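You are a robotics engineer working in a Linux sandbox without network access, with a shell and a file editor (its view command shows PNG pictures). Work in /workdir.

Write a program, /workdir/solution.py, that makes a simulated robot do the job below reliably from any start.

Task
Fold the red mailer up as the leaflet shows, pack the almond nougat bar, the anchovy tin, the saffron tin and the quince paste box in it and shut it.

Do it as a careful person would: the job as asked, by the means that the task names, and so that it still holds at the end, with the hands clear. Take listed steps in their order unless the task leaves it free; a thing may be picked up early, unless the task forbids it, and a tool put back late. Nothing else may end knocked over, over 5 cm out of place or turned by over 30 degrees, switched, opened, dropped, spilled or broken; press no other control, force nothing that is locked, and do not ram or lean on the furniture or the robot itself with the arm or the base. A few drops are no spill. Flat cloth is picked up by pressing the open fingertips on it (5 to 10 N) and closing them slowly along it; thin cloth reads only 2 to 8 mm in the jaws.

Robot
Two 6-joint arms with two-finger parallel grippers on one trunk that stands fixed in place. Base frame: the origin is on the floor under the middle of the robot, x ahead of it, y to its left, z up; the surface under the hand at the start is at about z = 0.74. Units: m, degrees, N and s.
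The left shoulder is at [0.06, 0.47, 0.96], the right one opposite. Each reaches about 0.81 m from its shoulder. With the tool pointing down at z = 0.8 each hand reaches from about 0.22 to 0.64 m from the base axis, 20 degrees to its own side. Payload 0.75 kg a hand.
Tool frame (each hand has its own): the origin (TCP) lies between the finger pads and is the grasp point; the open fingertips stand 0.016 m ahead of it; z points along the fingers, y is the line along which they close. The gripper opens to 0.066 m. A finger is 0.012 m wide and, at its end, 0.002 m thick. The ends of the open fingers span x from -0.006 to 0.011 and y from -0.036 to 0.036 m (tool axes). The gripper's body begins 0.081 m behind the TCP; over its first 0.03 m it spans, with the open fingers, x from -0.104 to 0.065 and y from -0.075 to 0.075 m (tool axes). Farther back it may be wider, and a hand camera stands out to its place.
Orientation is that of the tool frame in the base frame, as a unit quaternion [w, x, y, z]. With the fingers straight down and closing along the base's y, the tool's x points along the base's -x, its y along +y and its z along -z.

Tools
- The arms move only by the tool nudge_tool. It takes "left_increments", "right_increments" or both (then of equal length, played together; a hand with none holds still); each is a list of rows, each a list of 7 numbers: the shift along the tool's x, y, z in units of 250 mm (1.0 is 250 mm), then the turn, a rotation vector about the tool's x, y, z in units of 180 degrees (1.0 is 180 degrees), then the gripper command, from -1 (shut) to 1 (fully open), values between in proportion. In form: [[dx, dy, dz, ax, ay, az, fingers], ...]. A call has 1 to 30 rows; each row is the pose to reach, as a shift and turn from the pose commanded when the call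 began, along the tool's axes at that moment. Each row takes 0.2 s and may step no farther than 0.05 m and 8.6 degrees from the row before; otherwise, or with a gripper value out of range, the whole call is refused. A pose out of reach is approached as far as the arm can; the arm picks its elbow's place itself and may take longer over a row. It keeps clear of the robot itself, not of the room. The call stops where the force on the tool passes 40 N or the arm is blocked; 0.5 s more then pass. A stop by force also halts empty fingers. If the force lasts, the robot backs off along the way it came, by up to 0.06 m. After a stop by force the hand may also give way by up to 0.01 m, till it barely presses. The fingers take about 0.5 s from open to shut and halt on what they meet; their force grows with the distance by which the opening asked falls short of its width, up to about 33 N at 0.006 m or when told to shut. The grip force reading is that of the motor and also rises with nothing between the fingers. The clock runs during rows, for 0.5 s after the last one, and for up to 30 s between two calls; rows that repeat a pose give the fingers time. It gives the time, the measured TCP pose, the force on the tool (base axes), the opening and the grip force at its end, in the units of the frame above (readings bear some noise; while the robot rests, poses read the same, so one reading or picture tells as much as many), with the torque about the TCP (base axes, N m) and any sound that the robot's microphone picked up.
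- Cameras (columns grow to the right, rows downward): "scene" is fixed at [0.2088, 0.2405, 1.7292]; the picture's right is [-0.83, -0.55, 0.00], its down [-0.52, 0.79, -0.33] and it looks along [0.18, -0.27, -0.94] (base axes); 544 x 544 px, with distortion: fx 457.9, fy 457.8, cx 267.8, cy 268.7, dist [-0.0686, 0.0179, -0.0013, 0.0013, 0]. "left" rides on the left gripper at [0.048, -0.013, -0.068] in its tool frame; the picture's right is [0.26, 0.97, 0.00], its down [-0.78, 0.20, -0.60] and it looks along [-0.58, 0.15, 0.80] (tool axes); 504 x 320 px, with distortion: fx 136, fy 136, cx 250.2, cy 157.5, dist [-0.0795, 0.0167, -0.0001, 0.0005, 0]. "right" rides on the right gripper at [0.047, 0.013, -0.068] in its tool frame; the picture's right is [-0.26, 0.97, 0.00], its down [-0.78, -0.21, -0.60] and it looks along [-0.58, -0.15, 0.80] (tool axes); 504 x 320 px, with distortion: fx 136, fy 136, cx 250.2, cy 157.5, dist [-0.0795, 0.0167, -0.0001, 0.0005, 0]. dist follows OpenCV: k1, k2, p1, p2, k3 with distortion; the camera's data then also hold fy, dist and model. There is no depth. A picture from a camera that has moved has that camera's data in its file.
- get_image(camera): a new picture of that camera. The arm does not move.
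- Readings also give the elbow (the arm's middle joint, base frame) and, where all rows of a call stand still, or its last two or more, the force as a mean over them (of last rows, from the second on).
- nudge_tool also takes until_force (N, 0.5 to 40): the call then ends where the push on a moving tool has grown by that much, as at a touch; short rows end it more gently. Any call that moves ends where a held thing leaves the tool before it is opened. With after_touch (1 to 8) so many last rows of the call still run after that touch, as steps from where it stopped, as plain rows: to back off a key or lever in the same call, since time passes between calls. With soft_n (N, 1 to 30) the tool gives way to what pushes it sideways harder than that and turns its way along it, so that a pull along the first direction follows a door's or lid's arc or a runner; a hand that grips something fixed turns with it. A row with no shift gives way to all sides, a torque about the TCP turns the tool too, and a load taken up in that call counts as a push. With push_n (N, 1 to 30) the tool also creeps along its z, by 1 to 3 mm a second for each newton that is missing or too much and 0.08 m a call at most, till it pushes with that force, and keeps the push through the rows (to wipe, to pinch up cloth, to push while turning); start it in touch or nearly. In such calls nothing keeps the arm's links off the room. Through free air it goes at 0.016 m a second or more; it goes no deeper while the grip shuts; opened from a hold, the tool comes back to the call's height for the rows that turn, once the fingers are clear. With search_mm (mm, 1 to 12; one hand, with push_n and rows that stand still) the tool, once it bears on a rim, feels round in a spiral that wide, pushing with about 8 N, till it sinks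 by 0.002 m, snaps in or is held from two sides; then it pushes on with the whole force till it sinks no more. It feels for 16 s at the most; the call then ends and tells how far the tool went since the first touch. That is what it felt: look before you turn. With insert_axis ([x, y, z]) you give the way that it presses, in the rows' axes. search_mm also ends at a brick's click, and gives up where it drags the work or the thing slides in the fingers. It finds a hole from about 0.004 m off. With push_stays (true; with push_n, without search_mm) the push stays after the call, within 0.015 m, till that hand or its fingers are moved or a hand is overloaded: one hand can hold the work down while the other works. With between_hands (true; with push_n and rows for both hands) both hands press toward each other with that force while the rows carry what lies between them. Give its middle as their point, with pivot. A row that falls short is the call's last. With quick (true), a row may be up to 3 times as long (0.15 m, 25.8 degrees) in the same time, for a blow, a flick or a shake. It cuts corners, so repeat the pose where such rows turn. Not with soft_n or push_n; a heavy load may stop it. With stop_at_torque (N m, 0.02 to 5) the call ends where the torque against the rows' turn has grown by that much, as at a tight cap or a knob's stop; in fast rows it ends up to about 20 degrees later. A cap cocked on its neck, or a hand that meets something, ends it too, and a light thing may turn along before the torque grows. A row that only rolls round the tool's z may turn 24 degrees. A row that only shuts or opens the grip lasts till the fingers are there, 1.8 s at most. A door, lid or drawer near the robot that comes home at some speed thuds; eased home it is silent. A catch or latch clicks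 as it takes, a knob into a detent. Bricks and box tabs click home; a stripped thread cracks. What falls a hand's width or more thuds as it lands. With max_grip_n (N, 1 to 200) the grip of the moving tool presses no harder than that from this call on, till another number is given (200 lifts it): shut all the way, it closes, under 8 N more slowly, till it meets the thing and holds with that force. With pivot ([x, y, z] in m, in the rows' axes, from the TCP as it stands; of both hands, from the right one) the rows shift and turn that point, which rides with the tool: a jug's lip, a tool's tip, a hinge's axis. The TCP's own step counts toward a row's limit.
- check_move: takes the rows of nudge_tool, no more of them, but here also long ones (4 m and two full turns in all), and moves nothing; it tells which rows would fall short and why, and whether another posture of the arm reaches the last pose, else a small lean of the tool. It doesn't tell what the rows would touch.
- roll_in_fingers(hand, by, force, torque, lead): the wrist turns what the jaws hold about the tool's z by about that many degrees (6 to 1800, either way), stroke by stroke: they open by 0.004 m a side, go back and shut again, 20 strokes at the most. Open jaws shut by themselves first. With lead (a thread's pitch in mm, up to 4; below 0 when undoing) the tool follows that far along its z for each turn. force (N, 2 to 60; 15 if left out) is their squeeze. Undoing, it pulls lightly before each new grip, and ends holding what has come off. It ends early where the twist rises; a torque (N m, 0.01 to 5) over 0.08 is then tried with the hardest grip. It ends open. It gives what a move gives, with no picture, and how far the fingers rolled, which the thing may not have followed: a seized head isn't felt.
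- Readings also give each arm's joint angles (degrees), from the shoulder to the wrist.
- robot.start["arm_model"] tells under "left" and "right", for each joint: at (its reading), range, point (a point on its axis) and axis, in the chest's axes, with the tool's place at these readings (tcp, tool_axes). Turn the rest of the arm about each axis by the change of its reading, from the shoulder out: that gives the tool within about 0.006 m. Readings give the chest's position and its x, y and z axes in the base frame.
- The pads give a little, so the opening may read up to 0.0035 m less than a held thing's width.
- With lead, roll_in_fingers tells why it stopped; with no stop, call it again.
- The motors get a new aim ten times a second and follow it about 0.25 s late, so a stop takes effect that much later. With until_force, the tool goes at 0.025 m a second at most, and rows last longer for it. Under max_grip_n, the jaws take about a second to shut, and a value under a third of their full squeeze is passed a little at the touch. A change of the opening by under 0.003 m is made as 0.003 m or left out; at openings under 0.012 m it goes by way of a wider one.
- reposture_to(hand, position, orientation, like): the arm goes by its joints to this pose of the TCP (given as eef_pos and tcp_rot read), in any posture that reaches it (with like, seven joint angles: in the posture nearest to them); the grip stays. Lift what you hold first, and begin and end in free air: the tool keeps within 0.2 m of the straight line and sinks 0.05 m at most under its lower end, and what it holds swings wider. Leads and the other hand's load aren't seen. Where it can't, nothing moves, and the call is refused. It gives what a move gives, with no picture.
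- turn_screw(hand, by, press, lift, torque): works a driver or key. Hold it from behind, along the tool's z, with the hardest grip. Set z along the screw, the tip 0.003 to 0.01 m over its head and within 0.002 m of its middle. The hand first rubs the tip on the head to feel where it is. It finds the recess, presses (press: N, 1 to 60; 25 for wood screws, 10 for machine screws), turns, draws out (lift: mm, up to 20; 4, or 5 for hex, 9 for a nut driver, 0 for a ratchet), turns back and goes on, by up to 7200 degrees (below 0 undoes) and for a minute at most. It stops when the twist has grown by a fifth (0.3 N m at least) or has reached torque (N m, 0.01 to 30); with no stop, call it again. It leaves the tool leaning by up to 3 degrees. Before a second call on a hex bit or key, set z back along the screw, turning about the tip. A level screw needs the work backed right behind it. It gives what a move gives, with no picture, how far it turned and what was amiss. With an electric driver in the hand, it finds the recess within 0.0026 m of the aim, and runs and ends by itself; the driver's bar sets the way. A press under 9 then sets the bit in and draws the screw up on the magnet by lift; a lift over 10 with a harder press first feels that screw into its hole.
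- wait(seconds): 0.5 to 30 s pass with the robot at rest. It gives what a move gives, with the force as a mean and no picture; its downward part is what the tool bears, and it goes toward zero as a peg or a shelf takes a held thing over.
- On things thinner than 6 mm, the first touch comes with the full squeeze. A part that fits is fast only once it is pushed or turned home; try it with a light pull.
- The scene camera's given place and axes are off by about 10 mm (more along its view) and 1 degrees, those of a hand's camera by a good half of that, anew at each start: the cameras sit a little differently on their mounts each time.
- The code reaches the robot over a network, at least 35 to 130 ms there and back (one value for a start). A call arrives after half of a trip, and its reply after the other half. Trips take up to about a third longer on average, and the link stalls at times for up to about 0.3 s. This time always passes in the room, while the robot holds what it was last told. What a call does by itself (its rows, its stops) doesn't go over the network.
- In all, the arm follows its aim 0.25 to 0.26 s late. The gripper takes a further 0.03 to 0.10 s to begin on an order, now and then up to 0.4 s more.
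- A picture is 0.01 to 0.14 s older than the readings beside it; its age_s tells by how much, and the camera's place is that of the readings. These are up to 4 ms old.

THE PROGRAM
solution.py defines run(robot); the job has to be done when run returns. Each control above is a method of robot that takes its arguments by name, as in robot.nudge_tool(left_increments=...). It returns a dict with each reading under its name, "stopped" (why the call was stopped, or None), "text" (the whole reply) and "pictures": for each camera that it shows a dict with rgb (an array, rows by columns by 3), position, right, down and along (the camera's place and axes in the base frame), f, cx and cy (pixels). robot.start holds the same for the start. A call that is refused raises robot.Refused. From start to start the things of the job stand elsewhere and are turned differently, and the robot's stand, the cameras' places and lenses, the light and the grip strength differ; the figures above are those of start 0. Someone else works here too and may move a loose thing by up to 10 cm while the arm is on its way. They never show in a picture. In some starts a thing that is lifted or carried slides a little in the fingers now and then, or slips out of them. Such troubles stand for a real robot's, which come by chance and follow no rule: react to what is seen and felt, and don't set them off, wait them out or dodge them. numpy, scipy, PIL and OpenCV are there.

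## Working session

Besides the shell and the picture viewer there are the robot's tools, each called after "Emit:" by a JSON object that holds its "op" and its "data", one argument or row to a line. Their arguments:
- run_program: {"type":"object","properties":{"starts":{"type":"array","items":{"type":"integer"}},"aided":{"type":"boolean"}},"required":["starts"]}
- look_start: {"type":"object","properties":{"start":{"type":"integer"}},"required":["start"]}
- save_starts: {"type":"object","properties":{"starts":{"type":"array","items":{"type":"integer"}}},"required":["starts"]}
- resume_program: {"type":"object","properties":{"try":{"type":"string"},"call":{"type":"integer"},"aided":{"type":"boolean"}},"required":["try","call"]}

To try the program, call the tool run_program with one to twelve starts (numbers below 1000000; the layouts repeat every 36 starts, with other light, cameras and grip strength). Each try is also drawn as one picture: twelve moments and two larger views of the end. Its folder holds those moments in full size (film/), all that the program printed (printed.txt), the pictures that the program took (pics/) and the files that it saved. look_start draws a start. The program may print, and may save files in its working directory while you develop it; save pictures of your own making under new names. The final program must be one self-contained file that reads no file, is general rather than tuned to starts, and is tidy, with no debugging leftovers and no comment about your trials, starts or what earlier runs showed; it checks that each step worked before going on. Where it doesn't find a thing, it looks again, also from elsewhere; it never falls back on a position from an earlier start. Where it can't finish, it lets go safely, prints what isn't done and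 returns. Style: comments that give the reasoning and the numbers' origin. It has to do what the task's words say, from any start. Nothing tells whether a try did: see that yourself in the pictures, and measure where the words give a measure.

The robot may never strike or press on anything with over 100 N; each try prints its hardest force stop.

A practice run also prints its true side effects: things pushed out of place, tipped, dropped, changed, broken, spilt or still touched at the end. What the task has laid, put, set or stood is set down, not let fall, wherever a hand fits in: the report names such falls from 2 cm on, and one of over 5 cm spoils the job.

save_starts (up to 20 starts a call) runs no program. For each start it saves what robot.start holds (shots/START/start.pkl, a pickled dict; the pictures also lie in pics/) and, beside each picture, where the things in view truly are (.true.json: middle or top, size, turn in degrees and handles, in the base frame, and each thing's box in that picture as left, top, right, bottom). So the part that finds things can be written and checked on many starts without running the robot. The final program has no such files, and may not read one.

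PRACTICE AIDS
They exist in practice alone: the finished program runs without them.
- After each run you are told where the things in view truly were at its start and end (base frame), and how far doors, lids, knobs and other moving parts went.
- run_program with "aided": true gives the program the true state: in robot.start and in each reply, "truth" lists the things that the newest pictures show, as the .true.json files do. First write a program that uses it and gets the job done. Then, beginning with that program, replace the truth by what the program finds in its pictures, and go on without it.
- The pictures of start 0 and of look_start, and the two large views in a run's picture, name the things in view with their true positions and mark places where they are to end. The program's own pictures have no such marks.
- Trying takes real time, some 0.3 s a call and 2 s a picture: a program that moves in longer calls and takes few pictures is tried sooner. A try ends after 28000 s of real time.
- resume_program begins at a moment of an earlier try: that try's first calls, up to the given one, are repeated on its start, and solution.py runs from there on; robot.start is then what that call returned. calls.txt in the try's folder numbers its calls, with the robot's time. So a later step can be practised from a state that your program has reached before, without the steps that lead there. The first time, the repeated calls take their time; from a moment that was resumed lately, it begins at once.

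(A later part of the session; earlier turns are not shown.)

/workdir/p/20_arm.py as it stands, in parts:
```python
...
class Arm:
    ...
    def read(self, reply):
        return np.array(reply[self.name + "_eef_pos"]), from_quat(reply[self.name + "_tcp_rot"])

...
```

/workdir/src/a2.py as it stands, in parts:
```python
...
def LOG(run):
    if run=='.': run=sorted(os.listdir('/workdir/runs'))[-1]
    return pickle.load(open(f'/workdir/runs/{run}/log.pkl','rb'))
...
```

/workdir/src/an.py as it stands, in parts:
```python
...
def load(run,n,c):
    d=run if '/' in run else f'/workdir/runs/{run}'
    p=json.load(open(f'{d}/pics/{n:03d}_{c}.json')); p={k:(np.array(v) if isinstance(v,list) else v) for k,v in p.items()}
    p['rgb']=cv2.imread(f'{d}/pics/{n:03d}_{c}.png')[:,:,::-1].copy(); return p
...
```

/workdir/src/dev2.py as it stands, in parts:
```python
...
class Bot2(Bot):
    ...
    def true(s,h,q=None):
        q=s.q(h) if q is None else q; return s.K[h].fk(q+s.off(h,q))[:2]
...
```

```bash
cd /workdir && cat src/dev.py src/dev3.py src/a2.py dry.py pv.py; ls exp runs
```

```text
import pickle, time, os, sys, traceback
np.set_printoptions(precision=4, suppress=True, linewidth=160)
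class Spy:
    """logs every call; keeps the newest truth"""
    def __init__(s,robot):
        s.r=robot; s.start=robot.start; s.Refused=robot.Refused; s.log=[]; s.T={}; s.n=0; s.owner=None; s.seen={}
        s.note(robot.start,'start',{})
    def note(s,r,kind,kw):
        for t in r.get('truth') or []: s.T[t['name']]=t; s.seen[t['name']]=s.n
        s.log.append(dict(n=s.n,kind=kind,kw={k:v for k,v in kw.items() if 'incr' not in k},r={k:v for k,v in r.items() if k!='pictures'},T=dict(s.T),pics=r.get('pictures') or {},
            state=None))
    def snap(s):
        if s.owner is not None:
            try: s.log[-1]['state']=pickle.dumps(s.owner.dev_state())
            except Exception as e: print('snap',e)
    def __getattr__(s,k):
        f=getattr(s.r,k)
        def g(**kw):
            (k=='get_image') and s.snap(); r=f(**kw); s.n+=1; s.note(r,k,kw)
            if r.get('stopped'): print('STOP',s.n,r['stopped'][:60])
            elif 'out of reach' in r.get('text',''): print('REACH',s.n,[(a,b) for a,b in r.items() if 'reach' in a])
            odd={a:b for a,b in r.items() if not a.startswith(('left','right','chest')) and a not in('stopped','text','time','truth','pictures') and a not in s.start}
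            if odd and k!='get_image': print('NOTE',s.n,str(odd)[:200])
            return r
        return g
def dev_state(b):
    st={k:v for k,v in b.__dict__.items() if k not in('robot','reply','left','right','mailer','views')}
    st['holding']=b.holding.name if getattr(b,'holding',None) else None
    st['dev_reply']={k:v for k,v in b.reply.items() if k not in('pictures','truth')}
    return dict(st=st,left=b.left.__dict__,right=b.right.__dict__,mailer=b.mailer.__dict__ if b.mailer else None)
def dev_load(b,d):
    b.__dict__.update(d['st']); b.left.__dict__.update(d['left']); b.right.__dict__.update(d['right'])
    b.holding=getattr(b,b.holding) if getattr(b,'holding',None) else None
    if d['mailer']: b.mailer=Mailer(0,0,0); b.mailer.__dict__.update(d['mailer'])
TN={'front':'front wall','back':'back wall','lid':'lid','tuck':'tuck flap'}
for sd in('left','right'):
    for k,v in(('front ear','front ear'),('back ear','back ear'),('wing','lid wing'),('outer','outer wall'),('rim','wall top'),('inner','inner wall')): TN[f'{sd} {k}']=f'{sd} {v}'
short=lambda n:''.join(w[0] for w in n.split()).upper() if ' ' in n else n
def truth(b,tag='',since=None):
    spy=b.robot; m=spy.T.get('red mailer'); since=spy.n-3 if since is None else since; out=[]
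    for k,n in TN.items():
        t=spy.T.get('red mailer '+n); e=b.mailer.folds[k]
        if t and spy.seen['red mailer '+n]>=since and (abs(t['now'])>1.5 or abs(e)>1.5): out.append(f"{short(k)} {t['now']:.0f}/{e:.0f}")
    if m: print(f"#{spy.n} {tag}: box {m['centre']} yaw {m['yaw']+90:.0f} tilt {m['tilt']} est {b.mailer.place.round(3)}",', '.join(out))
def tip(b,arm,pt,tag=''):
    m=b.mailer; p,R=b.where(arm); p2,R2=arm.pose(arm.aim); o=m.point(0,0,0)
    print(f'#{b.robot.n} {tag} at',(m.axes.T@(p+R@pt-o)/MM).round(1),'aim',(m.axes.T@(p2+R2@pt-o)/MM).round(1),'F',np.round(b.reply[arm.name+'_wrist_force']))
def peek(b,*cams):
    n=b.robot.n
    for c in cams: b.robot.get_image(camera=c)
    truth(b,'peek',n+1)
def _snapping(f):
    def g(b,*a,**k):
        b.robot.snap(); return f(b,*a,**k)
    return g
Mover.go=_snapping(Mover.go); Mover.travel=_snapping(Mover.travel)
def run(robot):
    spy=Spy(robot); t0=time.time(); b=Job.__new__(Job) if RESUME else Job(spy); spy.owner=b; Job.dev_state=dev_state
    if RESUME:
        b.robot,b.reply,b.left,b.right=spy,spy.start,Arm.__new__(Arm),Arm.__new__(Arm)
        L=pickle.load(open(f'/workdir/runs/{RESUME[0]}/log.pkl','rb')); e=[x for x in L if x['n']==int(RESUME[1])][0]
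        b.heard,b.carrying='',False; dev_load(b,pickle.loads(e['state'])); spy.n=e['n']; spy.T={**e['T'],**spy.T}; spy.seen={k:0 for k in spy.T}; spy.log[0]['n']=spy.n
        if 'left_eef_pos' not in b.reply: b.reply=getattr(b,'dev_reply',None) or [x['r'] for x in L if x['n']<=spy.n and 'left_eef_pos' in x['r']][-1]
    try: main(b)
    except SystemExit: pass
    except Exception: print("FAIL",[(f.name,f.lineno) for f in traceback.extract_tb(sys.exc_info()[2]) if f.name!="g"][1:],repr(sys.exc_info()[1])[:200])
    finally:
        spy.snap(); pickle.dump(spy.log,open('log.pkl','wb')); print('real',round(time.time()-t0))
HULL=np.array([(x,y,z) for x in(-25,25) for y in(-78,78) for z in(-69,-94)]+[(65,y,z) for y in(-35,35) for z in(-65,-100)]+[(-104,y,z) for y in(-30,30) for z in(-85,-115)]+[(x,y,-39) for x in(-26,30) for y in(-29,29)])*MM
def clear(p,R): return ((HULL@R.T+p)[:,2].min()-TABLE)/MM
def grip_on(m,name,tipflat,Rflat,pt=TIP):
    Rs,ts=m.frames()[:2]; i=NAMES.index(name); R=Rs[i]@Rflat
    return Rs[i]@(vec(*tipflat)*MM)+ts[i]-R@pt,R
def ang(b,n): return b.robot.T['red mailer '+TN[n]]['now']
def tray_y(b):
    t=b.robot.T['black treats tray']; a=t['yaw']
    return t['centre'][1]+abs(sind(a))*t['size'][0]/2+abs(cosd(a))*t['size'][1]/2
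def wall_of(b,n='left lid wing'):
    T=b.robot.T; m=T['red mailer']; a=about(Z,-(m['yaw']+90))@np.array(T['red mailer '+n]['axis']); return round(np.degrees(np.arctan2(np.hypot(a[1],a[2]),a[0])),1)
import glob,pickle,os,sys,time,json
exec(''.join(open(f).read() for f in sorted(glob.glob('/workdir/p/*.py'))))
np.set_printoptions(precision=2, suppress=True, linewidth=170)
def LOG(run):
    if run=='.': run=sorted(os.listdir('/workdir/runs'))[-1]
    return pickle.load(open(f'/workdir/runs/{run}/log.pkl','rb'))
def sv(n,im): cv2.imwrite(f'/workdir/v/{n}.png',np.ascontiguousarray(im[:,:,::-1]))
def grid(ims,n):
    h=max(i.shape[0] for i in ims); w=max(i.shape[1] for i in ims)
    ims=[np.pad(i,((0,h-i.shape[0]),(0,w-i.shape[1]),(0,0))) for i in ims]
    while len(ims)%n: ims.append(ims[0]*0)
    return np.vstack([np.hstack(ims[i:i+n]) for i in range(0,len(ims),n)])
def overlay(v,m,k=1.5,txt=''):
    im=cv2.resize(v.rgb,None,fx=k,fy=k,interpolation=cv2.INTER_CUBIC)
    o,f,off,P,g=v.match(m,2)
    for u,ok in zip(v.project(P),f&(abs(off)<1.5)): cv2.circle(im,tuple(((u+.5)*k-.5).round().astype(int)),1,(0,255,0) if ok else (0,0,255),-1)
    cv2.putText(im,txt,(4,16),0,.55,(255,255,0),2); return im
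exec(open('/workdir/src/dev3.py').read().split('def _snapping')[0]); exec('HULL='+open('/workdir/src/dev3.py').read().split('HULL=')[1])
def state(L,n):
    e=[x for x in L if x['n']<=n and x['state']][-1]; b=Job.__new__(Job); b.left,b.right=Arm.__new__(Arm),Arm.__new__(Arm); dev_load(b,pickle.loads(e['state']))
    b.reply=[x['r'] for x in L if x['n']<=n and 'left_eef_pos' in x['r']][-1]; return b
def views(L,*ns):
    out=[]
    for n in ns:
        e=[x for x in L if x['n']==n][0]; b=state(L,n); c=list(e['pics'])[0]
        class Rb:
            def get_image(s,camera): return dict(pictures=e['pics'])
        b.robot=Rb(); out.append(b.view(getattr(b,c,None) if c!='scene' else None))
    return out
def tfolds(L,n):
    T=[x for x in L if x['n']==n][0]['T']; m=T['red mailer']
    return Mailer(*m['centre'][:2],m['yaw']+90).copy(**{k:T['red mailer '+v]['now'] for k,v in TN.items() if 'red mailer '+v in T})
def fs(m): return f'{m.place.round(3).tolist()} '+', '.join(f'{short(k)} {v:.0f}' for k,v in m.folds.items() if abs(v)>1.5)
exec(open('/workdir/src/col.py').read())
def TT(n):
    T={}
    for c in('scene','left','right'):
        for t in json.load(open(f'/workdir/shots/{n}/pics/000_{c}.true.json'))['things']: T[t['name']]=t
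    return T
INAMES=['almond nougat bar','anchovy tin','quince paste box','saffron tin']
def rect(c,yaw,a,b): 
    R=about(Z,yaw)[:2,:2]; return np.array([vec(*c[:2])+R@(vec(i*a,j*b)/2) for i,j in((1,1),(-1,1),(-1,-1),(1,-1))])
def draw(v,things,txt):
    im=(v.rgb*(0.6+0.4*v.free[...,None])).astype(np.uint8)
    for t in things:
        for s in t.outline()[0]: cv2.polylines(im,[(v.project(s+Z*t.size[2])*16).round().astype(np.int32)],False,(0,255,0),1,shift=4)
    cv2.putText(im,txt,(4,16),0,.55,(255,255,0),2); return im
def DS(path='/tmp/D.pkl'):
    D=pickle.load(open(path,'rb'))
    def mk(c,d): o=c.__new__(c); o.__dict__.update(d); return o
    for d in D: d['views']=[mk(View,v) for v in d['views']]; d['truth']=mk(Mailer,d['truth']); d['nominal']=mk(Mailer,d['nominal'])
    return D
#!/usr/bin/env python3
"""dry.py [-g] START...: run solution.py on a kinematic stand-in (catches reach errors and typos); -g prints clearances"""
import sys,pickle,json,os,numpy as np
sys.path.insert(0,'/workdir'); import solution as S
G='-g' in sys.argv; args=[a for a in sys.argv[1:] if a!='-g']
if G:
    exec(open('/workdir/src/col.py').read(),S.__dict__)
class Fake:
    class Refused(Exception): pass
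    def __init__(s,n):
        s.start=pickle.load(open(f'/workdir/shots/{n}/start.pkl','rb')); T={}
        for c in('scene','left','right'):
            for t in json.load(open(f'/workdir/shots/{n}/pics/000_{c}.true.json'))['things']: T[t['name']]=t
        s.start['truth']=list(T.values()); s.r=dict(s.start); s.r['stopped']=None; s.r['text']=''; s.A={h:S.Arm(s.start,h) for h in('left','right')}; s.t=0; s.worst={}
    def put(s,h,p,R,q=None,f=1):
        a=s.A[h]; q=a.solve(p,R,a.aim if q is None else q); a.aim=q; a.commanded=(p,R)
        s.r=dict(s.r); s.r[h+'_eef_pos']=list(p); s.r[h+'_tcp_rot']=S.to_quat(R); s.r[h+'_joint angles']=list(np.insert(np.degrees(q),2,0)); s.r['time']=s.t
        if G and p[2]<1.0:
            for w in S.gaps(s.b.mailer,p,R,f,hand=1 if h=='left' else -1,limit=5).split():
                k,v=w.split(':'); s.worst[k]=min(s.worst.get(k,99),int(v))
            if p[2]<.86 and S.minx(p,R,f)<.22: s.worst['minx']=min(s.worst.get('minx',9),S.minx(p,R,f))
            if abs(q[4])<.2: s.worst['J5']=min(s.worst.get('J5',99),round(abs(np.degrees(q[4]))))
    def tell(s,h):
        fr=sys._getframe(); names=[]
        while fr: 
            if fr.f_code.co_filename.endswith('solution.py') and fr.f_code.co_name not in('g','go','play','run','main','travel','take_over'): names.append(f'{fr.f_code.co_name}:{fr.f_lineno}')
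            fr=fr.f_back
        w={k:v for k,v in s.worst.items() if not(k[0]=='f' and 'table' in k)}
        if G: print(' ',names[::-1][:2],h,np.degrees(s.A[h.strip('*')].aim).round().astype(int).tolist(),' '.join(f'{k}:{v}' for k,v in w.items()))
        s.worst={}
    def nudge_tool(s,**k):
        for h in s.A:
            rows=k.get(h+'_increments')
            if rows:
                p,R=s.A[h].commanded; assert len(rows)<=30
                for r in rows: r=np.array(r); s.put(h,p+R@r[:3]*.25,R@S.rotation(r[3:6]*np.pi),f=r[6])
                n=len(rows); s.r[h+'_grip_width']=max(.002,.033*(r[6]+1)); s.tell(h)
        s.t+=.2*n+.6; return s.r
    def reposture_to(s,hand,position,orientation,like=None):
        s.t+=2; s.put(hand,np.array(position),S.from_quat(orientation),np.radians(like)[S.JOINTS]); s.tell('*'+hand); return s.r
    def get_image(s,camera): return dict(pictures={camera:s.start['pictures'][camera]})
    def wait(s,seconds): s.t+=seconds; return s.r
os.chdir('/tmp'); S.tip=S.peek=S.truth=S.wall_of=lambda *a,**k:None; S.RESUME=[]
for n in args:
    f=Fake(int(n)); m=[t for t in f.start["truth"] if t["name"]=="red mailer"][0]
    S.Job.settle_in=lambda b:(setattr(f,'b',b),setattr(b,"mailer",S.Mailer(*m["centre"][:2],m["yaw"]+90)),b.park(b.left,b.right)); S.Job.look=lambda *a,**k:None; S.run(f); print('start',n,'sim time',round(f.t))
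#!/usr/bin/env python3
import sys; sys.path.insert(0,'/workdir/src')
from an import *
run=sorted(os.listdir('/workdir/runs'))[-1] if sys.argv[1]=='.' else sys.argv[1]
L=LOG(run); want=[int(a) for a in sys.argv[2:]]; ims=[]
for e in L[1:]:
    for c,p in e['pics'].items():
        if want and e['n'] not in want: continue
        im=p['rgb'].copy()
        if c=='scene':
            m=e['T'].get('red mailer'); u=proj(p,np.array(m['centre'])+A(0.03,0,.03)) if m else A(272,272)
            x=int(np.clip(u[0]-126,0,544-252)); y=int(np.clip(u[1]-80,0,544-160)); im=cv2.resize(im[y:y+160,x:x+252],None,fx=2,fy=2,interpolation=cv2.INTER_CUBIC)
        cv2.putText(im,f"{e['n']} {c}",(4,16),0,0.55,(255,255,0),2); ims.append(im)
sv('a',grid(ims,3 if len(ims)!=4 else 2))
exp:
c1.py
e1.py
e2.py
e3.py
e4.py
e5.py
e6.py
e7.py
f1.py
f2.py
f3.py
f4.py
f5.py
f6.py
g1.py
g2.py
h1.py
h2.py
h3.py
h4.py
h5.py
h6.py
h7.py
k1.py
k2.py
k3.py

runs:
003_start5
004_start5
005_start5
006_start5
007_start5
008_start5
009_start5
010_start5
011_start5
012_start5
012_start6
012_start7
013_start0
013_start12
013_start13
013_start24
013_start5
013_start6
014_start0
014_start13
014_start5
015_start0
016_start0
017_start0
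018_start0
019_start0
020_start0
021_start0
022_start0
023_start0
023_start13
023_start5
024_start5
025_start5
026_start0
026_start13
027_start0
027_start13
028_start0
029_start0
030_start0
031_start0
032_start0
033_start0
034_start0
035_start0
036_start0
037_start0
038_start0
039_start0
040_start0
041_start0
042_start0
043_start0
```

```bash
cd /workdir && cat src/col.py && cat exp/k3.py | head -40 && python3 - <<'E'
import json
for t in json.load(open('/workdir/shots/0/pics/000_scene.true.json'))['things']: print({k:v for k,v in t.items() if k!='box'})
E
ls runs/043_start0; tail -20 runs/043_start0/printed.txt
```

```text
# offline clearance of the gripper against the mailer's panels (mm)
def _box(x,y,z,d=6):
    g=np.stack(np.meshgrid(*[np.linspace(a,b,max(2,int(abs(b-a)/d)+1)) for a,b in(x,y,z)],indexing='ij'),-1)
    m=np.ones(g.shape[:3],bool); m[1:-1,1:-1,1:-1]=False; return g[m]
def parts(f,hand=1):
    g=33*(1+f)/2; P={}
    for s in(1,-1):
        pts=[]
        for z in np.arange(16,-70,-3.):
            k=min(1,(16-z)/55); pts.append(_box((-2.5-23.5*k,7.5+22.5*k),(s*g,s*(g+2+26*k)),(z,z),4))
        P['f+' if s>0 else 'f-']=np.vstack(pts)
    P['rail']=_box((-25,25),(-76,76),(-75,-100)); P['cube']=_box((25,65),(-13*hand-12,-13*hand+12),(-66,-95))
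    P['wrist']=_box((-30,30),(-40,40),(-94,-210)); P['d405']=np.vstack([_box((-104,-55),(-25,25),(-81,-135)),_box((-60,0),(-15,15),(-110,-150))])
    return P
_D=[ndimage.distance_transform_edt(np.pad(PANEL_MAP[::4,::4]!=i+1,100,constant_values=True)) for i in range(len(NAMES))]
def gaps(m,p,R,f,skip=(),hand=1,limit=12):
    out={}; Rs,ts=m.frames()[:2]
    for k,pts in parts(f,hand).items():
        W=pts*MM@R.T+p; z=(W[:,2].min()-TABLE)/MM
        if z<limit: out[k,'table']=z
        for i,n in enumerate(NAMES):
            if (k[0]=='f' and n in skip): continue
            Lc=(W-ts[i])@Rs[i]/MM; c=np.round(Lc[:,:2]-GRID_ORIGIN+100).astype(int).clip(0,np.array(_D[i].shape)-1); d2=_D[i][c[:,0],c[:,1]]
            d=np.hypot(d2,Lc[:,2]).min()-1.3; ins=Lc[d2==0,2]
            if len(ins) and ins.min()<0<ins.max(): d=-min(-ins.min(),ins.max())-1.3
            if d<limit and not(abs(Rs[i][2,2])>.999 and ts[i][2]<TABLE+.003): out[k,short(n)]=d
    return ' '.join(f'{a}/{b}:{v:.0f}' for (a,b),v in out.items())
ARM={h:Arm(pickle.load(open('/workdir/shots/0/start.pkl','rb')),h) for h in('left','right')}
def qs(h,p,R,fl=False):
    q=ARM[h].posture(p,R,fl); return None if q is None else np.degrees(q).round().astype(int).tolist()
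def minx(p,R,f=1): W=np.vstack(list(parts(f).values()))*MM@R.T+p; W=W[W[:,2]<.87]; return round(W[:,0].min(),3)
def _find(b,name):
    t=b.robot.T[name]; off=vec(*getattr(b,'off',(0,0)),0)
    return vec(*t['centre'][:2],.744)+off,t['yaw']
Packer.find_item=_find
def main(b):
    L,Rr=b.left,b.right; b.__class__=Packer
    if not RESUME:
        b.settle_in(); b.mailer.place[:]=(.345,.054,-7); b.locked|={'left','right'}
        b.mailer.folds.update({'lid':-49,'tuck':82,'front':90,'back':90,**{s+' '+k:v for s in SIDES for k,v in(('outer',90),('rim',80),('inner',100),('back ear',90),('front ear',90),('wing',90))}})
    b.off=(.004,-.001)
    b.take_over(Rr)
    for n in ITEMS: b.pack(n)
    b.survey({'lid':5,'tuck':5}); truth(b)
    b.hold_down(Rr,'right')
    b.shut_lid(); b.park(L,Rr); b.reply=b.robot.wait(seconds=5); peek(b,'scene')
{'name': 'red mailer', 'centre': [0.35, 0.148, 0.741], 'size': [0.196, 0.118, 0.003], 'yaw': -80.0, 'tilt': 0, 'foot_top_z': [0.74, 0.743]}
{'name': 'almond nougat bar', 'centre': [0.328, -0.225, 0.752], 'size': [0.135, 0.046, 0.017], 'yaw': 67.0, 'tilt': 0, 'foot_top_z': [0.744, 0.761]}
{'name': 'red mailer inside', 'top': [0.354, 0.149, 0.743], 'size': [0.152, 0.091], 'yaw': -80.0}
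{'name': 'anchovy tin', 'centre': [0.4, -0.255, 0.752], 'size': [0.1, 0.046, 0.017], 'yaw': 67.0, 'tilt': 0, 'foot_top_z': [0.744, 0.761]}
{'name': 'saffron tin', 'centre': [0.476, -0.333, 0.752], 'size': [0.052, 0.036, 0.016], 'yaw': 157.0, 'tilt': 0, 'foot_top_z': [0.744, 0.76]}
{'name': 'quince paste box', 'centre': [0.508, -0.255, 0.752], 'size': [0.064, 0.046, 0.017], 'yaw': 157.0, 'tilt': 0, 'foot_top_z': [0.744, 0.761]}
{'name': 'red mailer right outer wall', 'centre': [0.372, 0.023, 0.741], 'moves': 'turns', 'axis': [-0.98, -0.18, 0.0], 'pivot': [0.367, 0.052, 0.741], 'now': -0.0, 'shut_open': [90.0, 0.0]}
{'name': 'red mailer right front ear', 'centre': [0.286, 0.014, 0.741], 'handles': [[0.293, -0.006, 0.741]], 'moves': 'turns', 'axis': [-0.98, -0.18, 0.0], 'pivot': [0.279, 0.039, 0.741], 'now': -0.0, 'shut_open': [90.0, 0.0]}
{'name': 'red mailer right wall top', 'centre': [0.378, -0.009, 0.741], 'moves': 'turns', 'axis': [-0.98, -0.18, 0.0], 'pivot': [0.377, -0.006, 0.741], 'now': 0.0, 'shut_open': [90.0, 0.0]}
{'name': 'red mailer front wall', 'centre': [0.264, 0.133, 0.741], 'moves': 'turns', 'axis': [-0.18, 0.98, 0.0], 'pivot': [0.292, 0.138, 0.741], 'now': 0.0, 'shut_open': [90.0, 0.0]}
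{'name': 'red mailer right back ear', 'centre': [0.457, 0.044, 0.741], 'handles': [[0.456, 0.023, 0.741]], 'moves': 'turns', 'axis': [-0.98, -0.18, 0.0], 'pivot': [0.454, 0.07, 0.741], 'now': 0.0, 'shut_open': [90.0, 0.0]}
{'name': 'red mailer right inner wall', 'centre': [0.384, -0.04, 0.741], 'handles': [[0.387, -0.061, 0.741]], 'moves': 'turns', 'axis': [-0.98, -0.18, 0.0], 'pivot': [0.379, -0.012, 0.741], 'now': 0.0, 'shut_open': [90.0, 0.0]}
{'name': 'red mailer back wall', 'centre': [0.437, 0.164, 0.741], 'moves': 'turns', 'axis': [0.18, -0.98, 0.0], 'pivot': [0.408, 0.159, 0.741], 'now': -0.0, 'shut_open': [90.0, 0.0]}
{'name': 'black treats tray', 'centre': [0.418, -0.263, 0.746], 'size': [0.19, 0.29, 0.013], 'yaw': 67.0, 'tilt': 0, 'foot_top_z': [0.74, 0.753]}
{'name': 'red mailer left outer wall', 'centre': [0.328, 0.274, 0.741], 'moves': 'turns', 'axis': [0.98, 0.18, 0.0], 'pivot': [0.333, 0.245, 0.741], 'now': -0.0, 'shut_open': [90.0, 0.0]}
{'name': 'red mailer right lid wing', 'centre': [0.542, 0.072, 0.741], 'handles': [[0.558, 0.055, 0.741]], 'moves': 'turns', 'axis': [-0.98, -0.18, 0.0], 'pivot': [0.535, 0.093, 0.741], 'now': 0.0, 'shut_open': [90.0, 0.0]}
calls.txt
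film
film.png
log.pkl
pics
printed.txt
solution.py
#404 peek: box [0.343, 0.06, 0.741] yaw -6 tilt 0 est [ 0.349  0.059 -6.319] front 90/91, back 90/90, lid -52/-51, tuck 81/83, LW 90/95, LR 80/80, LI 99/97, RW 88/89, RO 90/89, RR 80/82, RI 99/100
#407 peek: box [0.343, 0.06, 0.741] yaw -6 tilt 0 est [ 0.349  0.059 -6.319] front 90/91, back 91/90, lid -11/-51, tuck 110/83, LW 90/95, LR 80/80, LI 99/97, RW 88/89, RO 90/89, RR 80/82, RI 99/100
#407  at [ 56.2  10.9 172.6] aim [ 54.8   9.8 167.3] F [10. -8.  1.]
#410 peek: box [0.343, 0.06, 0.741] yaw -6 tilt 0 est [ 0.349  0.059 -6.319] front 90/91, back 91/90, lid 16/-51, tuck 107/83, LW 90/95, LR 80/80, LI 99/97, RW 88/89, RO 90/89, RR 80/82, RI 99/100
#410  at [  5.6  10.5 159. ] aim [  6.9  11.8 153.9] F [ 10. -11.   2.]
#416 peek: box [0.344, 0.06, 0.741] yaw -6 tilt 0 est [ 0.349  0.059 -6.319] front 90/91, back 91/90, lid 44/-51, tuck 114/83, LFE 90/86, LW 90/95, LO 90/88, LR 80/80, LI 99/97, RW 88/89, RR 80/82, RI 99/100
#416  at [-32.8  10.4 117.5] aim [-29.1  13.9 114.2] F [-5.  5.  7.]
#419 peek: box [0.346, 0.061, 0.741] yaw -6 tilt 0 est [ 0.349  0.059 -6.319] front 90/91, back 91/90, lid 64/-51, tuck 116/83, LFE 90/86, LW 90/95, LO 90/88, LR 80/80, LI 99/97, RW 88/89, RR 80/82, RI 99/100
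#419  at [-44.3  11.7  81.4] aim [-41.2  15.7  77.2] F [ 4. -8.  0.]
#422 peek: box [0.348, 0.061, 0.741] yaw -6 tilt 0 est [ 0.349  0.059 -6.319] front 90/91, back 91/90, lid 74/-51, tuck 114/83, LFE 90/86, LW 90/95, LO 90/88, LR 80/80, LI 99/97, RW 88/89, RR 80/82, RI 99/100
#422  at [-45.   12.3  63.2] aim [-43.6  16.6  58.7] F [-0. -4.  3.]
#425 peek: box [0.332, 0.062, 0.741] yaw -6 tilt 0 est [ 0.349  0.059 -6.319] front 87/91, back 91/90, lid 74/-51, tuck 100/83, LFE 90/86, LW 90/95, LO 90/88, LR 80/80, LI 99/97, RW 88/89, RR 80/82, RI 99/100
#425  at [-5.5 12.9 76.9] aim [-12.5  13.9  70.6] F [-2.  6.  5.]
#428 peek: box [0.332, 0.062, 0.741] yaw -6 tilt 0 est [ 0.349  0.059 -6.319] front 89/91, back 91/90, lid 91/-51, tuck 89/83, LFE 90/86, LW 90/95, LO 90/88, LR 80/80, LI 99/97, RW 89/89, RR 80/82, RI 99/100
#428  at [-7.9 13.4 60.2] aim [-15.7  14.4  51.3] F [-5.  7. 10.]
#431 peek: box [0.332, 0.062, 0.741] yaw -6 tilt 0 est [ 0.349  0.059 -6.319] front 89/91, back 91/90, lid 91/-51, tuck 89/83, LFE 90/86, LW 90/95, LO 90/88, LR 80/80, LI 99/97, RW 89/89, RR 80/82, RI 99/100
#431  at [-7.7 13.6 60.2] aim [-20.8  20.3  39.4] F [ 6. -5. 20.]
#434 peek: box [0.332, 0.062, 0.741] yaw -6 tilt 0 est [ 0.349  0.059 -6.319] front 89/91, back 91/90, lid 91/90, tuck 89/90, LW 90/95, LO 90/88, LR 80/80, LI 99/97, RW 89/89, RO 90/89, RR 80/82, RI 99/100
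#437 peek: box [0.332, 0.062, 0.741] yaw -6 tilt 0 est [ 0.349  0.059 -6.319] front 89/91, back 91/90, lid 91/90, tuck 89/90, LW 90/95, LO 90/88, LR 80/80, LI 99/97, RO 90/89, RR 80/82
real 612
```

```bash
cd /workdir && ls runs/043_start0/pics | head -20; head -12 runs/043_start0/calls.txt; tail -3 runs/043_start0/calls.txt; df -h /workdir /tmp | cat; du -sh runs; free -g; python3 - <<'E'
exec(open('/workdir/src/a2.py').read())
L=LOG('043_start0')
print([(e['n'],list(e['pics'])) for e in L if e['pics']][:12])
e=[x for x in L[1:] if x['pics']][0]; import glob
from PIL import Image
c=list(e['pics'])[0]
for f in sorted(glob.glob('/workdir/runs/043_start0/pics/*%s*.png'%c))[:4]:
    print(f,np.abs(np.array(Image.open(f).convert('RGB')).astype(int)-e['pics'][c]['rgb']).max())
E
```

```text
406_right.json
406_right.png
411_right.json
411_right.png
421_right.json
421_right.png
426_right.json
426_right.png
435_right.json
435_right.png
441_right.json
441_right.png
450_right.json
450_right.png
455_right.json
455_right.png
458_left.json
458_left.png
459_scene.json
459_scene.png
1 0.8 s reposture_to
2 1.6 s reposture_to
3 3.8 s nudge_tool
4 5.6 s nudge_tool
5 5.7 s get_image
6 8.4 s nudge_tool
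7 8.4 s get_image
8 12.2 s nudge_tool
9 12.3 s get_image
10 15.0 s nudge_tool
11 15.1 s get_image
12 19.3 s nudge_tool
435 908.5 s nudge_tool
436 914.1 s wait
437 914.2 s get_image
Filesystem      Size  Used Avail Use% Mounted on
/dev/vda        252G  3.0G   79G   4% /
/dev/vda        252G  3.0G   79G   4% /
862M	runs
               total        used        free      shared  buff/cache   available
Mem:               3           0           3           0           0           3
Swap:              0           0           0
[(346, ['right']), (351, ['right']), (360, ['right']), (365, ['right']), (374, ['right']), (379, ['right']), (388, ['right']), (393, ['right']), (396, ['left']), (397, ['scene']), (404, ['left']), (406, ['left'])]
/workdir/runs/043_start0/pics/406_right.png 0
/workdir/runs/043_start0/pics/411_right.png 233
/workdir/runs/043_start0/pics/421_right.png 237
/workdir/runs/043_start0/pics/426_right.png 247
```

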